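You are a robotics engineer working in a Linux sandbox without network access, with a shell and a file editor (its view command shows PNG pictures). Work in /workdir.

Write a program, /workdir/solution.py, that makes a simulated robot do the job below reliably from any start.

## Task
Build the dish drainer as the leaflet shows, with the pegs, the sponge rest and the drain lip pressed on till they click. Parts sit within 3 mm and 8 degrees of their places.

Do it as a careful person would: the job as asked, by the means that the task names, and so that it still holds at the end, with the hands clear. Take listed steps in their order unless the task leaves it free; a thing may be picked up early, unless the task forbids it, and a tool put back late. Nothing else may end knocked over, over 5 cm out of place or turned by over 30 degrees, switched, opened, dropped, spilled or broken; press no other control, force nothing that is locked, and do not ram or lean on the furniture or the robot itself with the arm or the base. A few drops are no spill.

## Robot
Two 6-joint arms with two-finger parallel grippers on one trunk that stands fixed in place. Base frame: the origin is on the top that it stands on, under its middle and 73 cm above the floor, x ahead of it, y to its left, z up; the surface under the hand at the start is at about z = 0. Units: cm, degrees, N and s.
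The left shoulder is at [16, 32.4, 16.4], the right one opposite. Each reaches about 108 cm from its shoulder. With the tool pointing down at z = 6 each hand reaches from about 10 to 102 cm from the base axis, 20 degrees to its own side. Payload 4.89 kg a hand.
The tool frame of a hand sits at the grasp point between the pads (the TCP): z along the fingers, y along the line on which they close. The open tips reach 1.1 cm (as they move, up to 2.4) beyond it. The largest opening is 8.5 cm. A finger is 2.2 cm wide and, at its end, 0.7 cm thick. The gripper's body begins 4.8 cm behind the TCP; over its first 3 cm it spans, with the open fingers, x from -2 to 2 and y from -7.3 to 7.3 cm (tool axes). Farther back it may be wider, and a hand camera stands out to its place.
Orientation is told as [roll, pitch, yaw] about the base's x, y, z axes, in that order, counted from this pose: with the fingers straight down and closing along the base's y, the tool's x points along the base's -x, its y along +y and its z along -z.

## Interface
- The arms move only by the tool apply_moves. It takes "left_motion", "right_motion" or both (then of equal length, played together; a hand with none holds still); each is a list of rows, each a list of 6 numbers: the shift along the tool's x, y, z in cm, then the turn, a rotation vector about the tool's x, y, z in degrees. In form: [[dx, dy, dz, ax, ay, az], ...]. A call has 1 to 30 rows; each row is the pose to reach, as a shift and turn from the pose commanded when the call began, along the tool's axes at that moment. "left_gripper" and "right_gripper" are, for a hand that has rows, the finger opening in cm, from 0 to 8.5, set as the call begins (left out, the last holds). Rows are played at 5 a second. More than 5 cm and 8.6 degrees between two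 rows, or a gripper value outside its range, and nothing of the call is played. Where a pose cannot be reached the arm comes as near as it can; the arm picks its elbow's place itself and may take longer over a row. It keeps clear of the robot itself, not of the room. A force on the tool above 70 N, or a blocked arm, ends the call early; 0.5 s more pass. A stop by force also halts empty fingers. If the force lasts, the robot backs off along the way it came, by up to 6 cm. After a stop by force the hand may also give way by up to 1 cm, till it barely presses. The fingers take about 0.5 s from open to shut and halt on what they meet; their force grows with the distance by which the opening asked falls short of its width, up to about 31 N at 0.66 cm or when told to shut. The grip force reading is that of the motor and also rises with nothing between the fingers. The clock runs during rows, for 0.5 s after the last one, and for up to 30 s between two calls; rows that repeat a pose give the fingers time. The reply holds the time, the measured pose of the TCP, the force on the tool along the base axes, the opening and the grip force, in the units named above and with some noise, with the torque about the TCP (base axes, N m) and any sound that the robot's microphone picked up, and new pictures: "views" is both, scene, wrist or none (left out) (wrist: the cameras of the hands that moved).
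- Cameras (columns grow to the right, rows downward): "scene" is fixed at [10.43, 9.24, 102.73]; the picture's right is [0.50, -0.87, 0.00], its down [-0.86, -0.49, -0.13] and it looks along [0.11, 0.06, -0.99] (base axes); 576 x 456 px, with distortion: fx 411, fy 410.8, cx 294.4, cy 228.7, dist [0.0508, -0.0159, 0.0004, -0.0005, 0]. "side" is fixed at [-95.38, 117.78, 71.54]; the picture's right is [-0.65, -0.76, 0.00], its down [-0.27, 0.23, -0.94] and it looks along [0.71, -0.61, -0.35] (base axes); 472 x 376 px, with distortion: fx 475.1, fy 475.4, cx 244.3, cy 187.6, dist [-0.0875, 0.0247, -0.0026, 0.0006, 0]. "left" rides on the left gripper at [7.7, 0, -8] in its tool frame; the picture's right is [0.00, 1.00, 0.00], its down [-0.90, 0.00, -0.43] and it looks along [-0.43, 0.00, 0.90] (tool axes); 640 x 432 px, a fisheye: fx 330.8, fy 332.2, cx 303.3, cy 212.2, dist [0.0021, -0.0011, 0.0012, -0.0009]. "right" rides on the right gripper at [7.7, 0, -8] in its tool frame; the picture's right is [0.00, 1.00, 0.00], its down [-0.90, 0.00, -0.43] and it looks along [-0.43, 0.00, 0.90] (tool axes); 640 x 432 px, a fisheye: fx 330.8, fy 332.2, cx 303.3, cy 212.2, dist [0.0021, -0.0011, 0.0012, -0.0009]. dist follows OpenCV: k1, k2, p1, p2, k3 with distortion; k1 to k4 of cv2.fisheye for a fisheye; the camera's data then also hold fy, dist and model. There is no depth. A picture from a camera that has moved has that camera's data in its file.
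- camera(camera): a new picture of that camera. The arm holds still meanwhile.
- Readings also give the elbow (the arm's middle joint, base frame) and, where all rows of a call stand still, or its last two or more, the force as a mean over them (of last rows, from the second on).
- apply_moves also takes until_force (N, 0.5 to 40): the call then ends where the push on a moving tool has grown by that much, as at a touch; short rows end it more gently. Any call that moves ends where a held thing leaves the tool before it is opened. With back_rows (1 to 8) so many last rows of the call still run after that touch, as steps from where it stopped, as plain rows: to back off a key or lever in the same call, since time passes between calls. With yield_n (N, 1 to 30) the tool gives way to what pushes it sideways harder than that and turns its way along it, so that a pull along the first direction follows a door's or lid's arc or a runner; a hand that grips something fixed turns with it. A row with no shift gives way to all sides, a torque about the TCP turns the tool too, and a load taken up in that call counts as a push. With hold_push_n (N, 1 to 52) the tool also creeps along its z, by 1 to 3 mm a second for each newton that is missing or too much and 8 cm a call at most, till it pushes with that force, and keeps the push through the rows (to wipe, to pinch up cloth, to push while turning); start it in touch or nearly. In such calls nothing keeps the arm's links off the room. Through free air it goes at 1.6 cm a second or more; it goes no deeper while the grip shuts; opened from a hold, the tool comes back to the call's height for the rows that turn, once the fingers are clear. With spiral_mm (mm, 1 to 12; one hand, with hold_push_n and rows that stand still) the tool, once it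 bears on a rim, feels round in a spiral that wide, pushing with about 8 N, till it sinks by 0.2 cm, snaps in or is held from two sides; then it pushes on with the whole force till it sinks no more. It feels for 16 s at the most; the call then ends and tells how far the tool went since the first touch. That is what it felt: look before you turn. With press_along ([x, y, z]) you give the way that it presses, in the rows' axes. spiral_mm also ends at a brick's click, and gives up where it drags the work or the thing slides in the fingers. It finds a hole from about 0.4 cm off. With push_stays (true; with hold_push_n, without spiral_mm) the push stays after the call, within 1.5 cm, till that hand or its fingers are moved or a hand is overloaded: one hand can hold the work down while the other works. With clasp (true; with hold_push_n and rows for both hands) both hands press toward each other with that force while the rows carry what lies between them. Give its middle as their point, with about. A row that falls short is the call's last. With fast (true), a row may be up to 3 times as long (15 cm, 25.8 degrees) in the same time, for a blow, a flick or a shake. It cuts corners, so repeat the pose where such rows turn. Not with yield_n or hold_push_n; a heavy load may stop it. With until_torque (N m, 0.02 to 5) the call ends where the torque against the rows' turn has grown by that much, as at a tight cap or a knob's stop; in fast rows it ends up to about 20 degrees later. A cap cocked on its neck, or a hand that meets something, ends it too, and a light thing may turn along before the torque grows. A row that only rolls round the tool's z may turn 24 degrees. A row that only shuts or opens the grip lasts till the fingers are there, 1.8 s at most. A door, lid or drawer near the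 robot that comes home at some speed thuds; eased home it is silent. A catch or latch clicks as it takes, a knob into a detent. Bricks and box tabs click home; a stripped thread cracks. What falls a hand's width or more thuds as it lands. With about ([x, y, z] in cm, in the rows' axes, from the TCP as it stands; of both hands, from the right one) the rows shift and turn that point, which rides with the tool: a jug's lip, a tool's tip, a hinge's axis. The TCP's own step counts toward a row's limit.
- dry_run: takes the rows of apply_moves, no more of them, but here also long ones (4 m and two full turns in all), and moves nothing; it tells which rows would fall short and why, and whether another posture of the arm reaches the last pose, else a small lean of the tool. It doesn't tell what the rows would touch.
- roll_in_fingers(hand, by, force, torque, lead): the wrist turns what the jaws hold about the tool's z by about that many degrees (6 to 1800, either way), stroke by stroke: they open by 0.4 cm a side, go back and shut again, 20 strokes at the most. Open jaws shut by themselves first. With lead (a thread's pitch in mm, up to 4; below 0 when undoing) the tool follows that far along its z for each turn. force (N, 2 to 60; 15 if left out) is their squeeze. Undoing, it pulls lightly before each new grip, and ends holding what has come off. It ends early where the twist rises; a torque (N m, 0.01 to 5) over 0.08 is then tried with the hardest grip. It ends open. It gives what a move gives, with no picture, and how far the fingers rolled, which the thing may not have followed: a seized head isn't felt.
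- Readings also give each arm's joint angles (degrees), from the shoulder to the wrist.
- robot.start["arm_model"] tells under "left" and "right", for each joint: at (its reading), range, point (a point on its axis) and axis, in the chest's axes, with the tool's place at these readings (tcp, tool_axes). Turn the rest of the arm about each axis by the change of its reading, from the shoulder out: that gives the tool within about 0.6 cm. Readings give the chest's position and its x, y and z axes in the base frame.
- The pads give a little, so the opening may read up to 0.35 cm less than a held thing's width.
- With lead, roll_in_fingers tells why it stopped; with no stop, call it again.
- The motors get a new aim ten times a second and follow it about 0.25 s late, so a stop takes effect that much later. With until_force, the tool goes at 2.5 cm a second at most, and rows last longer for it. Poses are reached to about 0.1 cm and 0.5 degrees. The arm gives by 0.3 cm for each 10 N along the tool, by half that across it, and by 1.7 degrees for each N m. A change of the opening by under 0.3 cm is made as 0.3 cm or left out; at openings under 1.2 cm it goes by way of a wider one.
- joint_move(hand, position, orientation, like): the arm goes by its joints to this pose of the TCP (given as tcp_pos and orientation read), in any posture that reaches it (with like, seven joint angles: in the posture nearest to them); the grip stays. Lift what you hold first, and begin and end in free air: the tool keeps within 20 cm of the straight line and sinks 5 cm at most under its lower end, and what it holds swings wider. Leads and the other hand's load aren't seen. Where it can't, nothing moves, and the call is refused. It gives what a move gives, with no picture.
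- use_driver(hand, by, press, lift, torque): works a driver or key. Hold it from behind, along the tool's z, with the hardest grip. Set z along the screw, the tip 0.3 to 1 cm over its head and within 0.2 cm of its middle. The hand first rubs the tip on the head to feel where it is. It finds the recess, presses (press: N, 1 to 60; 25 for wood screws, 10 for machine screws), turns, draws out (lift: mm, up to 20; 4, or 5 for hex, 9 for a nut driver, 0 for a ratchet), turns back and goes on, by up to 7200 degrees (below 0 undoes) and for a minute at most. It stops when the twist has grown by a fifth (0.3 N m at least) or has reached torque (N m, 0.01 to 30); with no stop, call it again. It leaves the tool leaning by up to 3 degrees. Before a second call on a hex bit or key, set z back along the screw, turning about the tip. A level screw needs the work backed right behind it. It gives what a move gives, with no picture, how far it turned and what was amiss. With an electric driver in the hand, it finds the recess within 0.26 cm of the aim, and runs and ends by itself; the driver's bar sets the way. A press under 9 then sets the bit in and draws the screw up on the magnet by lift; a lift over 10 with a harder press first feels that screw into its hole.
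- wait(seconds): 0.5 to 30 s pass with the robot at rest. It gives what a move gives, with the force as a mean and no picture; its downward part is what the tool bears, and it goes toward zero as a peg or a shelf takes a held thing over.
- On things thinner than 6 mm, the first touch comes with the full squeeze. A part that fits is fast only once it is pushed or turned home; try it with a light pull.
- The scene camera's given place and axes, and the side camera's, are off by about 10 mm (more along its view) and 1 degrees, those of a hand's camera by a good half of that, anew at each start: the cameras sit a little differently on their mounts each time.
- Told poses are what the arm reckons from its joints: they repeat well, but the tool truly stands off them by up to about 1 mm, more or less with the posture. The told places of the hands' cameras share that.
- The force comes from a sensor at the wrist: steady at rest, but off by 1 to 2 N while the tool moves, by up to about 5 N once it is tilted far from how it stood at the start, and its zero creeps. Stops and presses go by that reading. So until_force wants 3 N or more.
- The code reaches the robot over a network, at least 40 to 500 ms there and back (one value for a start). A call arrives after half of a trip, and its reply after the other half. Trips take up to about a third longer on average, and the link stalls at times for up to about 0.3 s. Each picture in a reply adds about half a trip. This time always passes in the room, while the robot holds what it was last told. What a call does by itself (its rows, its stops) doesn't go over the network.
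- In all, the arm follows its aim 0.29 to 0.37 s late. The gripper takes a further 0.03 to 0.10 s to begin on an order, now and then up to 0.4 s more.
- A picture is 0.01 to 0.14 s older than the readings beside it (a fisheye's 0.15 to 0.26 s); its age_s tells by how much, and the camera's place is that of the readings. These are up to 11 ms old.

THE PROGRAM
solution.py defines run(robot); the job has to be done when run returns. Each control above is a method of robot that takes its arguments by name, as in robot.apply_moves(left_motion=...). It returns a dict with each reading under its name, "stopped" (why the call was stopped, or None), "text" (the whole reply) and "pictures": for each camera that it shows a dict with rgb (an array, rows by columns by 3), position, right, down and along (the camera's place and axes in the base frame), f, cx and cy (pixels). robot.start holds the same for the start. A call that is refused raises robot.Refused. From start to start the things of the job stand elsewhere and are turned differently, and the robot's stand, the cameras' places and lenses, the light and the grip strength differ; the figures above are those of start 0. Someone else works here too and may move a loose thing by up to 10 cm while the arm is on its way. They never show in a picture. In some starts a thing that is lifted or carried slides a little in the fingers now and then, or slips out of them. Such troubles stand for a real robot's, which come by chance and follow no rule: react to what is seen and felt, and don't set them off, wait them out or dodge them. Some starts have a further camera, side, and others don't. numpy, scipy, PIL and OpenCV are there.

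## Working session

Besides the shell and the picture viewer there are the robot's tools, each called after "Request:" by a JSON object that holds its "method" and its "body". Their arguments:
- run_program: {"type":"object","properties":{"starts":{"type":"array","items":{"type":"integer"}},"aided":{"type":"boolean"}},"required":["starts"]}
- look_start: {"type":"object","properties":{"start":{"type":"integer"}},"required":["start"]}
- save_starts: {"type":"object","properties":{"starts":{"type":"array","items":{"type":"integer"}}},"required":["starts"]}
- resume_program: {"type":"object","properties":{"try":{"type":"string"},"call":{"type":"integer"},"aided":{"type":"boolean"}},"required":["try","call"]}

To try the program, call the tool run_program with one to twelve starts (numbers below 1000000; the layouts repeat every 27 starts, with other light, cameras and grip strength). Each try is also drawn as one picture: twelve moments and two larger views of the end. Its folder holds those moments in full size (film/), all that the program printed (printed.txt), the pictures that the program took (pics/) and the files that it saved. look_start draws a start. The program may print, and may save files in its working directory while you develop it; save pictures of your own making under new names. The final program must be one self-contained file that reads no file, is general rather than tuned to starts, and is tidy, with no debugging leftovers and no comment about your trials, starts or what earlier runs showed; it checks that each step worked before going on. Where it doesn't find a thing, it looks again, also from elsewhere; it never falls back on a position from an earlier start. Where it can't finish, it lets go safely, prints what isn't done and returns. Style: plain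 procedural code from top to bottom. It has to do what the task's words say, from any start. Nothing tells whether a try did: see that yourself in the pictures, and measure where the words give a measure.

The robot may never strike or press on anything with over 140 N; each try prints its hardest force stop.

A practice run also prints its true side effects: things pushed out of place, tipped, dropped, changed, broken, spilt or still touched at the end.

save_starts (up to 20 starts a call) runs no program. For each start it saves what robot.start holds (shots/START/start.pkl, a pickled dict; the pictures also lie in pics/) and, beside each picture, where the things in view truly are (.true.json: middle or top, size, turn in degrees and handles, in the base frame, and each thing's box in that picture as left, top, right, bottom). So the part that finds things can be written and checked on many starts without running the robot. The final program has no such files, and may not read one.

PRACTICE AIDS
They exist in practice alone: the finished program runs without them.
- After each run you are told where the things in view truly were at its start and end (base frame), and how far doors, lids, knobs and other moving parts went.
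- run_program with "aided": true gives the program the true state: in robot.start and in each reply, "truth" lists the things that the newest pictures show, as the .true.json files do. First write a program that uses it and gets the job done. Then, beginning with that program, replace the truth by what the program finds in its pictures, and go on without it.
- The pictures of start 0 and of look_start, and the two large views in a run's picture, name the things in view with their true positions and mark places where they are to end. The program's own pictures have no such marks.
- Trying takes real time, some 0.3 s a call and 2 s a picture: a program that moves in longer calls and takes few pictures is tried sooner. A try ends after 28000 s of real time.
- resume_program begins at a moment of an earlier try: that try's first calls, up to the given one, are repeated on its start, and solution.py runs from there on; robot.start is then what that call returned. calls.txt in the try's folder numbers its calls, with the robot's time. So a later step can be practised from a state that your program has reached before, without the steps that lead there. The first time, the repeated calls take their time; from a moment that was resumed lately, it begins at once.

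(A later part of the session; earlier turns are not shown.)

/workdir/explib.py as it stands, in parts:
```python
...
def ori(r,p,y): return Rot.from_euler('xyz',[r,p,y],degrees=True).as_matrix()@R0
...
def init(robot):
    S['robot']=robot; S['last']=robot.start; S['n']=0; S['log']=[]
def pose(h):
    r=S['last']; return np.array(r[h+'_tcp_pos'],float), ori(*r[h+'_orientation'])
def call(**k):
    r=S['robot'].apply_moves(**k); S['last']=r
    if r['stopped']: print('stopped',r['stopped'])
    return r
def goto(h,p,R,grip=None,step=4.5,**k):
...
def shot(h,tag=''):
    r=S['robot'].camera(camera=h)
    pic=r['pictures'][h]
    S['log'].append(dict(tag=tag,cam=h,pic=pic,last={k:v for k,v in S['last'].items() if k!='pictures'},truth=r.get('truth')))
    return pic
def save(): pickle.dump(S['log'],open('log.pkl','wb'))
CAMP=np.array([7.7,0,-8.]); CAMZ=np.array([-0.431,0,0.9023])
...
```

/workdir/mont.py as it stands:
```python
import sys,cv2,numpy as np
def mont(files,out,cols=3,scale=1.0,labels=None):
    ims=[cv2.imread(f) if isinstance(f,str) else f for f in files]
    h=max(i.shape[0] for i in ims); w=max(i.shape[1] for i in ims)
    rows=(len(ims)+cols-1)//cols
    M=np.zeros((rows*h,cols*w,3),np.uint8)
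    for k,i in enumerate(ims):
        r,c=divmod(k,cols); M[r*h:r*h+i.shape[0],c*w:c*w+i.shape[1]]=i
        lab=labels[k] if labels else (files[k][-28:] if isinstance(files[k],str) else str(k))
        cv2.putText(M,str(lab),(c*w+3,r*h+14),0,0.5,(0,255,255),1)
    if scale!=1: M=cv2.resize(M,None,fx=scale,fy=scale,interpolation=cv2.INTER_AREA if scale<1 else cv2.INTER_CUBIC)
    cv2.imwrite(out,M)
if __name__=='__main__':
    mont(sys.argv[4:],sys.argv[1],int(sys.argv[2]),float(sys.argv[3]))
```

Request:
{"method": "run_program", "body": {"starts": [8], "aided": true}}

```text
start 8: the program ran to its end; ended at 59 s after 58 calls; force stops 0; side effects: none; picture: runs/003_start8/film.png
truly, at the start (base frame, cm): drainer base middle [34.0, 3.9, 1.5], turned -180.0 degrees; plate hoop middle [37.9, 32.7, 4.8], turned -127.0 degrees; plate hoop middle [35.7, 29.8, 4.8], turned -127.0 degrees; plate hoop middle [33.5, 26.9, 4.8], turned -127.0 degrees; plate hoop middle [31.4, 24.1, 4.8], turned -127.0 degrees; cutlery holder middle [38.4, -12.2, 4.3], turned -165.0 degrees; cutlery divider middle [38.0, -27.4, 5.4], turned -89.0 degrees; bottle peg middle [45.1, 27.2, 6.3], turned 53.0 degrees; bottle peg middle [42.9, 24.3, 6.3], turned 53.0 degrees; bottle peg middle [40.7, 21.5, 6.3], turned 53.0 degrees; bottle peg middle [38.5, 18.6, 6.3], turned 53.0 degrees; sponge rest middle [25.7, -24.0, 1.4], turned 78.0 degrees; drain lip middle [21.8, -42.2, 0.8], turned 58.0 degrees; drainer leaflet middle [61.9, -5.0, 13.3], turned -90.0 degrees; slotted block middle [38.0, -27.4, 1.2], turned -89.0 degrees; packing block middle [36.7, 26.8, 1.6], turned -127.0 degrees
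truly, at the end (base frame, cm): drainer base middle [34.0, 3.9, 1.5], turned -180.0 degrees; plate hoop middle [37.9, 32.7, 4.8], turned -127.0 degrees; plate hoop middle [35.7, 29.8, 4.8], turned -127.0 degrees; plate hoop middle [33.5, 26.9, 4.8], turned -127.0 degrees; plate hoop middle [31.4, 24.1, 4.8], turned -127.0 degrees; cutlery holder middle [38.4, -12.2, 4.3], turned -165.0 degrees; cutlery divider middle [38.0, -27.4, 5.4], turned -89.0 degrees; bottle peg middle [45.1, 27.2, 6.3], turned 53.0 degrees; bottle peg middle [42.9, 24.3, 6.3], turned 53.0 degrees; bottle peg middle [40.7, 21.5, 6.3], turned 53.0 degrees; bottle peg middle [38.5, 18.6, 6.3], turned 53.0 degrees; sponge rest middle [25.7, -24.0, 1.4], turned 78.0 degrees; drain lip middle [21.8, -42.2, 0.8], turned 58.0 degrees; slotted block middle [38.0, -27.4, 1.2], turned -89.0 degrees; filter housing middle [34.0, 58.7, 6.2], turned 90.0 degrees; filter housing middle [34.0, 49.9, 6.2], turned 90.0 degrees
2, 8.9], 'yaw': -127.0, 'tilt': 0, 'foot_top_z': [0.4, 9.3]}, {'name': 'plate hoop', 'centre': [31.4, 24.1, 4.8], 'size': [0.6, 9.2, 8.9], 'yaw': -127.0, 'tilt': 0, 'foot_top_z': [0.4, 9.3]}, {'name': 'cutlery holder', 'centre': [38.4, -12.2, 4.3], 'size': [5.6, 5.6, 8.5], 'yaw': -165.0, 'tilt': 0, 'foot_top_z': [0.0, 8.5]}, {'name': 'cutlery divider', 'centre': [38.0, -27.4, 5.4], 'size': [0.4, 4.9, 10.0], 'yaw': -89.0, 'tilt': 0, 'foot_top_z': [0.4, 10.4]}, {'name': 'bottle peg', 'centre': [45.1, 27.2, 6.3], 'size': [1.6, 1.6, 11.8], 'yaw': 53.0, 'tilt': 0, 'foot_top_z': [0.4, 12.2]}, {'name': 'bottle peg', 'centre': [42.9, 24.3, 6.3], 'size': [1.6, 1.6, 11.8], 'yaw': 53.0, 'tilt': 0, 'foot_top_z': [0.4, 12.2]}, {'name': 'bottle peg', 'centre': [40.7, 21.5, 6.3], 'size': [1.6, 1.6, 11.8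], 'yaw': 53.0, 'tilt': 0, 'foot_top_z': [0.4, 12.2]}, {'name': 'bottle peg', 'centre': [38.5, 18.6, 6.3], 'size': [1.6, 1.6, 11.8], 'yaw': 53.0, 'tilt': 0, 'foot_top_z': [0.4, 12.2]}, {'name': 'sponge rest', 'centre': [25.7, -24.0, 1.4], 'size': [5.6, 7.4, 2.7], 'yaw': 78.0, 'tilt': 0, 'foot_top_z': [0.0, 2.7]}, {'name': 'drain lip', 'centre': [21.8, -42.2, 0.8], 'size': [5.4, 5.7, 1.6], 'yaw': 58.0, 'tilt': 0, 'foot_top_z': [0.0, 1.6]}, {'name': 'drainer leaflet', 'centre': [61.9, -5.0, 13.3], 'size': [42.0, 19.3, 26.5], 'yaw': -90.0, 'tilt': 0, 'foot_top_z': [0.0, 26.5]}, {'name': 'slotted block', 'centre': [38.0, -27.4, 1.2], 'size': [5.0, 6.4, 2.4], 'yaw': -89.0, 'tilt': 0, 'foot_top_z': [0.0, 2.4]}, {'name': 'packing block', 'centre': [36.7, 26.8, 1.6], 'size': [15.0, 16.7, 3.2], 'yaw': -127.0, 'tilt': 0, 'foot_top_z': [0.0, 3.2]}]
dict_keys(['position', 'right', 'down', 'along', 'f', 'cx', 'cy', 'fy', 'dist', 'model', 'age_s', 'rgb'])
time_s: 59.3
left_tcp_pos: [35.07, 55.0, 34.97]
left_orientation: [0.0, 0.0, 0.0]
left_wrist_force: [0.3, 0.2, -0.2]
left_moment: [-0.04, 0.03, 0.0]
left_finger_gap: 8.52
left_grasp_force: 0.1
left_joint angles: [-49.0, -28.0, 0.0, 110.3, 82.2, 90.0, -49.0]
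left_elbow: [-6.59, 26.52, 53.91]
right_tcp_pos: [29.1, -24.03, 16.37]
right_orientation: [-0.2, 25.4, -0.3]
right_wrist_force: [-1.7, 0.4, -0.4]
right_moment: [-0.04, -0.17, 0.0]
right_finger_gap: 8.52
right_grasp_force: 0.0
right_joint angles: [7.6, -13.0, 0.0, 126.0, 87.8, 86.8, 7.2]
right_elbow: [-3.6, -42.6, 57.81]
right joints allow a turn about the tool's z of: [160.0, -180.0]
chest position: [-0.01, 0.01, 16.4]
chest axes: [[1.0, 0.0, 0.0], [0.0, 1.0, 0.0], [0.0, 0.0, 1.0]]
```

```bash
cd /workdir; ls runs/003_start8 runs/003_start8/*/; head -30 runs/003_start8/calls.txt; python3 - <<'E'
import pickle,cv2,numpy as np
from mont import mont
L=pickle.load(open('runs/003_start8/log.pkl','rb'))
ims=[cv2.rotate(l['pic']['rgb'][:,:,::-1],cv2.ROTATE_180) for l in L if l['tag']=='leaf']
ims=[ims[r*4+3-c] for r in range(3) for c in range(4)]
mont(ims[:4],'v/a.png',2,1.5)
mont(ims[4:8],'v/b.png',2,1.5)
mont(ims[8:],'v/c.png',2,1.5)
ims=[l['pic']['rgb'][:,:,::-1] for l in L if l['tag']=='top']
mont(ims,'v/d.png',3,1)
E
```

```text
runs/003_start8:
calls.txt
film
film.png
log.pkl
pics
printed.txt
solution.py

runs/003_start8/film/:
00_0s.png
01_6s.png
02_12s.png
03_17s.png
04_23s.png
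05_29s.png
06_35s.png
07_40s.png
08_46s.png
09_52s.png
10_58s.png
11_59s.png

runs/003_start8/pics/:
000_left.json
000_left.png
000_right.json
000_right.png
000_scene.json
000_scene.png
000_side.json
000_side.png
007_right.json
007_right.png
009_right.json
009_right.png
012_right.json
012_right.png
014_right.json
014_right.png
016_right.json
016_right.png
019_right.json
019_right.png
021_right.json
021_right.png
023_right.json
023_right.png
026_right.json
026_right.png
028_right.json
028_right.png
030_right.json
030_right.png
032_right.json
032_right.png
035_scene.json
035_scene.png
038_right.json
038_right.png
043_right.json
043_right.png
048_right.json
048_right.png
052_right.json
052_right.png
057_right.json
057_right.png
062_right.json
062_right.png
067_right.json
067_right.png
1 1.3 s apply_moves
2 4.2 s apply_moves
3 5.5 s apply_moves
4 7.1 s apply_moves
5 8.8 s apply_moves
6 8.9 s camera
7 10.3 s apply_moves
8 10.4 s camera
9 11.8 s apply_moves
10 12.0 s camera
11 13.4 s apply_moves
12 13.5 s camera
13 15.7 s apply_moves
14 15.8 s camera
15 17.2 s apply_moves
16 17.3 s camera
17 18.8 s apply_moves
18 18.9 s camera
19 20.4 s apply_moves
20 20.5 s camera
21 22.7 s apply_moves
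22 22.8 s camera
23 24.0 s apply_moves
24 24.2 s camera
25 25.6 s apply_moves
26 25.7 s camera
27 26.9 s apply_moves
28 27.0 s camera
29 29.0 s apply_moves
30 29.1 s camera
```

View /workdir/v/a.png

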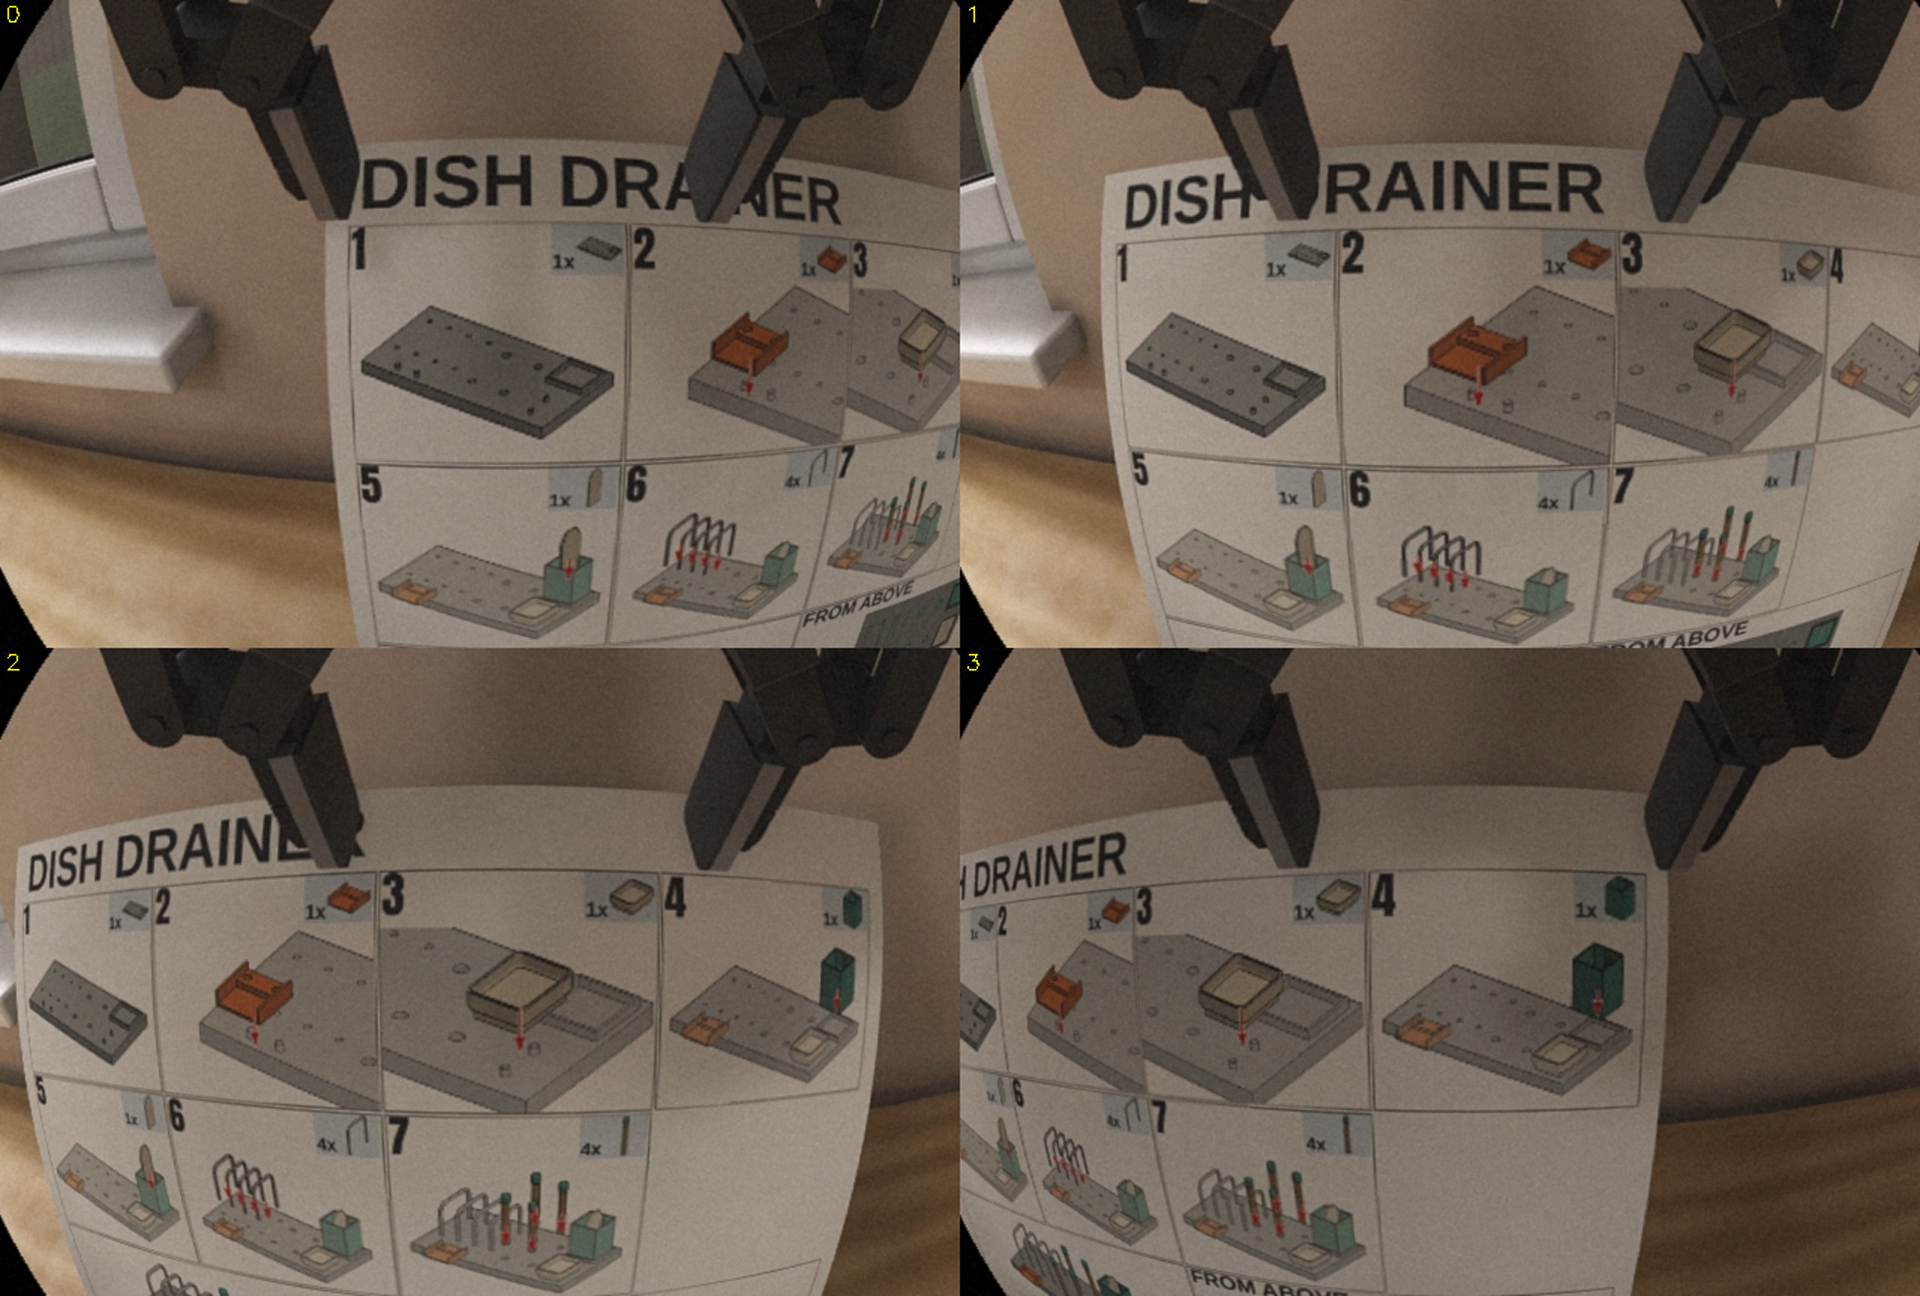

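View /workdir/v/c.png

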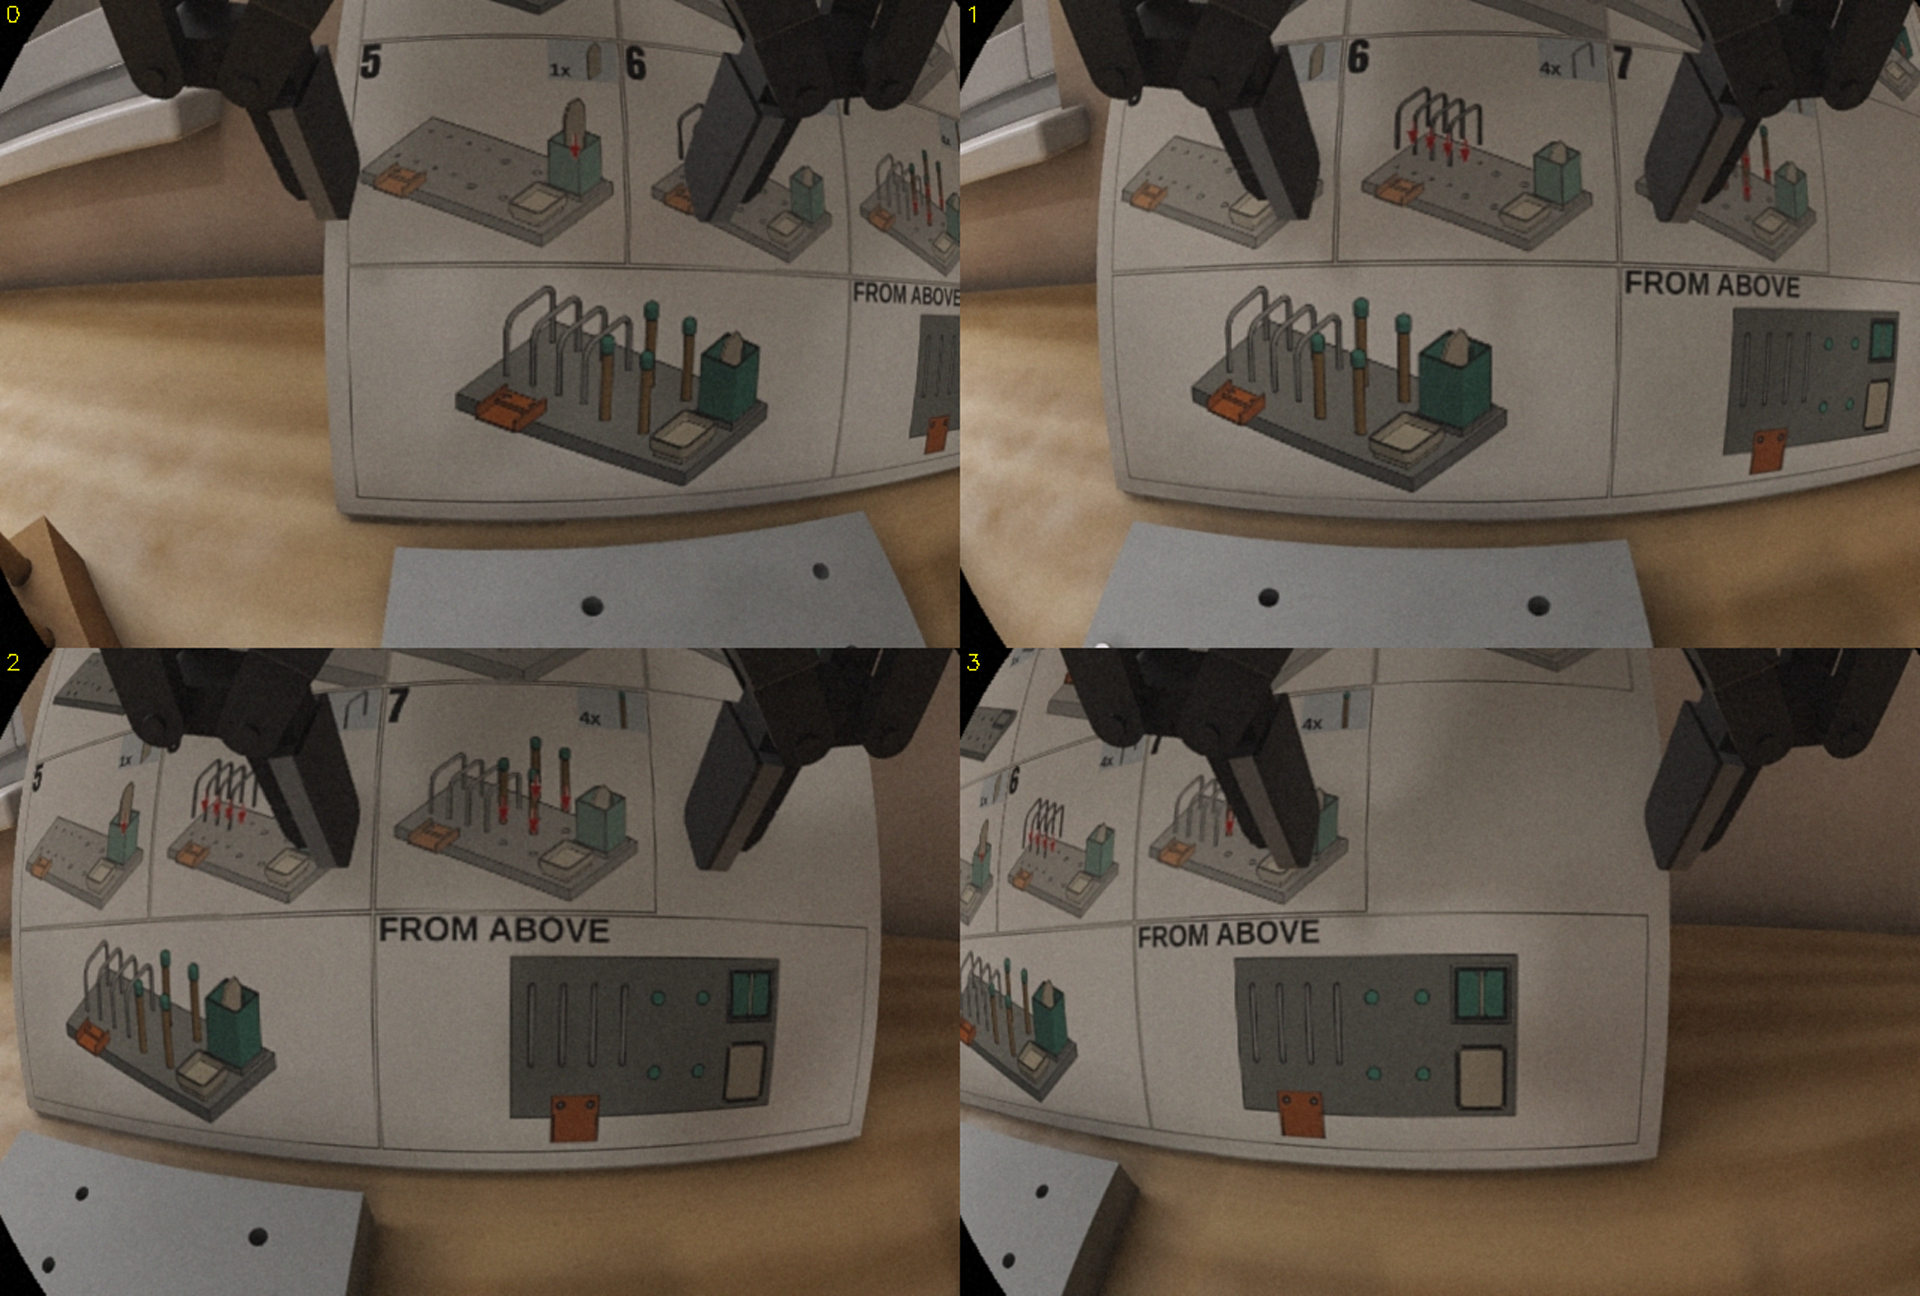

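View /workdir/v/d.png

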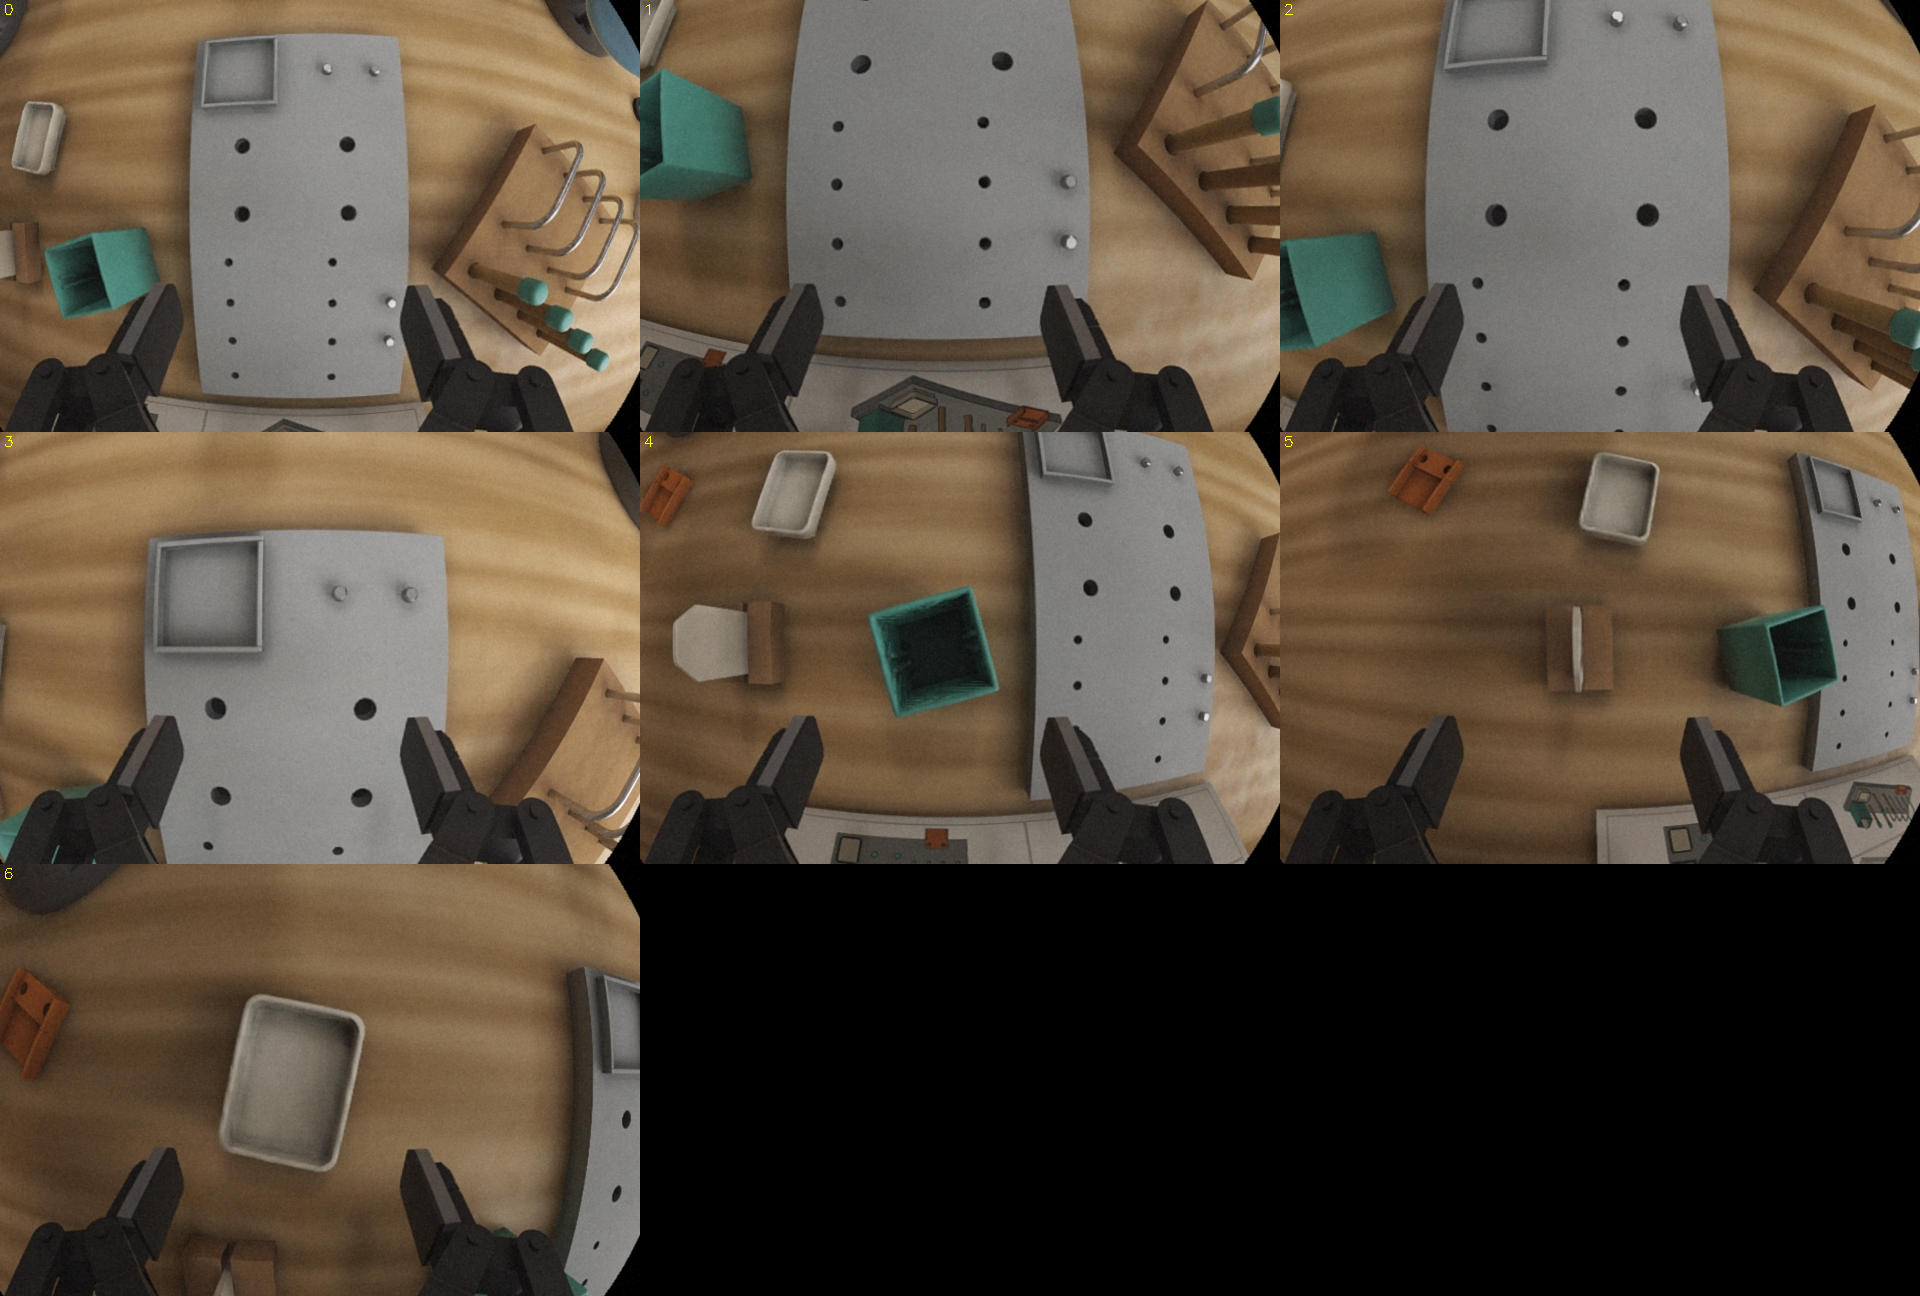

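```bash
cd /workdir; cat >> explib.py <<'E'
def settle(h,n=3):
    return call(**{h+'_motion':[[0]*6]*n})
def view(h,target,dist,yaw,pitch,tag,roll=0):
    R=Rot.from_euler('z',yaw,degrees=True).as_matrix()@ori(roll,pitch,0)
    p=np.array(target,float)-R@(CAMP+CAMZ*dist)
    goto(h,p,R); settle(h); return shot(h,tag)
def up(h,z):
    p,R=pose(h); goto(h,[p[0],p[1],max(z,p[2])],R)
E
cat explib.py - > solution.py <<'E'
def run(robot):
    init(robot)
    T={}
    for t in robot.start['truth']: T.setdefault(t['name'],t)
    up('left',36); up('right',36)
    goto('left',[35,62,38],ori(0,0,0))
    b=T['drainer base']['centre']
    goto('right',[35,-15,36],ori(0,0,0))
    for yaw in (0,60,120,60.1,-60,-120,-60.1):
        for pitch,d in ((25,27),(0,26)):
            view('right',b,d,yaw,pitch,'base')
    up('right',25)
    for n,d in (('drain lip',15),('sponge rest',15.5),('cutlery holder',20),('cutlery divider',20)):
        c=np.array(T[n]['centre']); 
        if n=='drain lip':
            print(robot.dry_run(right_motion=[[0,0,1,0,0,0]])['text'])
        p,R=pose('right')
        goto('right',[c[0]+3,c[1],25],ori(0,0,0))
        for yaw,pitch in ((0,25),(0,0),(80,0),(80,-15),(160,0),(80,20),(0,-15),(-80,0),(-80,20)):
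            view('right',c,d,yaw,pitch,n)
        up('right',25)
    goto('right',[40,-10,30],ori(0,0,0))
    view('right',[3,0,5],30,150,0,'mast')
    view('right',[3,0,20],30,150,-30,'mast')
    goto('right',[40,-10,36],ori(0,0,0))
    goto('right',[40,-55,36],ori(0,0,0))
    c=T['packing block']['centre']
    goto('left',[38,30,36],ori(0,0,0))
    for yaw,pitch in ((0,25),(0,0),(80,0),(80,-15),(150,0),(80,20),(0,-15),(-80,0),(-80,20),(-140,0)):
        view('left',np.array(c)+[0,0,4],24,yaw,pitch,'pack')
    up('left',30)
    goto('left',[34,10,30],ori(0,0,0))
    for yaw in (0,60,-60,-120):
        for pitch,d in ((25,27),(0,26)):
            view('left',b,d,yaw,pitch,'base')
    save()
E
```

```text
(no output)
```

Request:
{"method": "run_program", "body": {"starts": [8], "aided": true}}

```text
start 8: the program ran to its end; ended at 295 s after 230 calls; force stops 0; side effects: none; picture: runs/004_start8/film.png
truly, at the start (base frame, cm): drainer base middle [34.0, 3.9, 1.5], turned -180.0 degrees; plate hoop middle [37.9, 32.7, 4.8], turned -127.0 degrees; plate hoop middle [35.7, 29.8, 4.8], turned -127.0 degrees; plate hoop middle [33.5, 26.9, 4.8], turned -127.0 degrees; plate hoop middle [31.4, 24.1, 4.8], turned -127.0 degrees; cutlery holder middle [38.4, -12.2, 4.3], turned -165.0 degrees; cutlery divider middle [38.0, -27.4, 5.4], turned -89.0 degrees; bottle peg middle [45.1, 27.2, 6.3], turned 53.0 degrees; bottle peg middle [42.9, 24.3, 6.3], turned 53.0 degrees; bottle peg middle [40.7, 21.5, 6.3], turned 53.0 degrees; bottle peg middle [38.5, 18.6, 6.3], turned 53.0 degrees; sponge rest middle [25.7, -24.0, 1.4], turned 78.0 degrees; drain lip middle [21.8, -42.2, 0.8], turned 58.0 degrees; drainer leaflet middle [61.9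, -5.0, 13.3], turned -90.0 degrees; slotted block middle [38.0, -27.4, 1.2], turned -89.0 degrees; packing block middle [36.7, 26.8, 1.6], turned -127.0 degrees
truly, at the end (base frame, cm): drainer base middle [34.0, 3.9, 1.5], turned -180.0 degrees; plate hoop middle [37.9, 32.7, 4.8], turned -127.0 degrees; plate hoop middle [35.7, 29.8, 4.8], turned -127.0 degrees; plate hoop middle [33.5, 26.9, 4.8], turned -127.0 degrees; plate hoop middle [31.4, 24.1, 4.8], turned -127.0 degrees; cutlery holder middle [38.4, -12.2, 4.3], turned -165.0 degrees; cutlery divider middle [38.0, -27.4, 5.4], turned -89.0 degrees; bottle peg middle [45.1, 27.2, 6.3], turned 53.0 degrees; bottle peg middle [42.9, 24.3, 6.3], turned 53.0 degrees; bottle peg middle [40.7, 21.5, 6.3], turned 53.0 degrees; bottle peg middle [38.5, 18.6, 6.3], turned 53.0 degrees; sponge rest middle [25.7, -24.0, 1.4], turned 78.0 degrees; drain lip middle [21.8, -42.2, 0.8], turned 58.0 degrees; packing block middle [36.7, 26.8, 1.6], turned -127.0 degrees; drainer leaflet middle [61.9, -5.0, 13.3], turned -90.0 degrees; slotted block middle [38.0, -27.4, 1.2], turned -89.0 degrees
every row is in reach
```

```bash
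cd /workdir; ls runs
```

```text
003_start8
004_start8
```

```bash
cd /workdir; python3 - <<'E'
import pickle,cv2,numpy as np
from mont import mont
L=pickle.load(open('runs/004_start8/log.pkl','rb'))
def crop(l,s=110,z=3):
    im=l['pic']['rgb'][:,:,::-1][212-s:212+s,303-s:303+s]
    im=(255*(im/255.)**0.7).astype(np.uint8)
    return cv2.resize(im,None,fx=z,fy=z,interpolation=cv2.INTER_CUBIC)
mont([crop(l,100,2.4) for l in L if l['tag']=='drain lip'][:8]+[crop(l,100,2.4) for l in L if l['tag']=='sponge rest'][:4],'v/a.png',4)
mont([crop(l,120,2) for l in L if l['tag']=='cutlery holder'][:8]+[crop(l,120,2) for l in L if l['tag']=='cutlery divider'][:4],'v/b.png',4)
mont([l['pic']['rgb'][:,:,::-1] for l in L if l['tag'] in('pack',)][:7]+[l['pic']['rgb'][:,:,::-1] for l in L if l['tag'] in('mast',)],'v/c.png',3)
E
```

```text
(no output)
```

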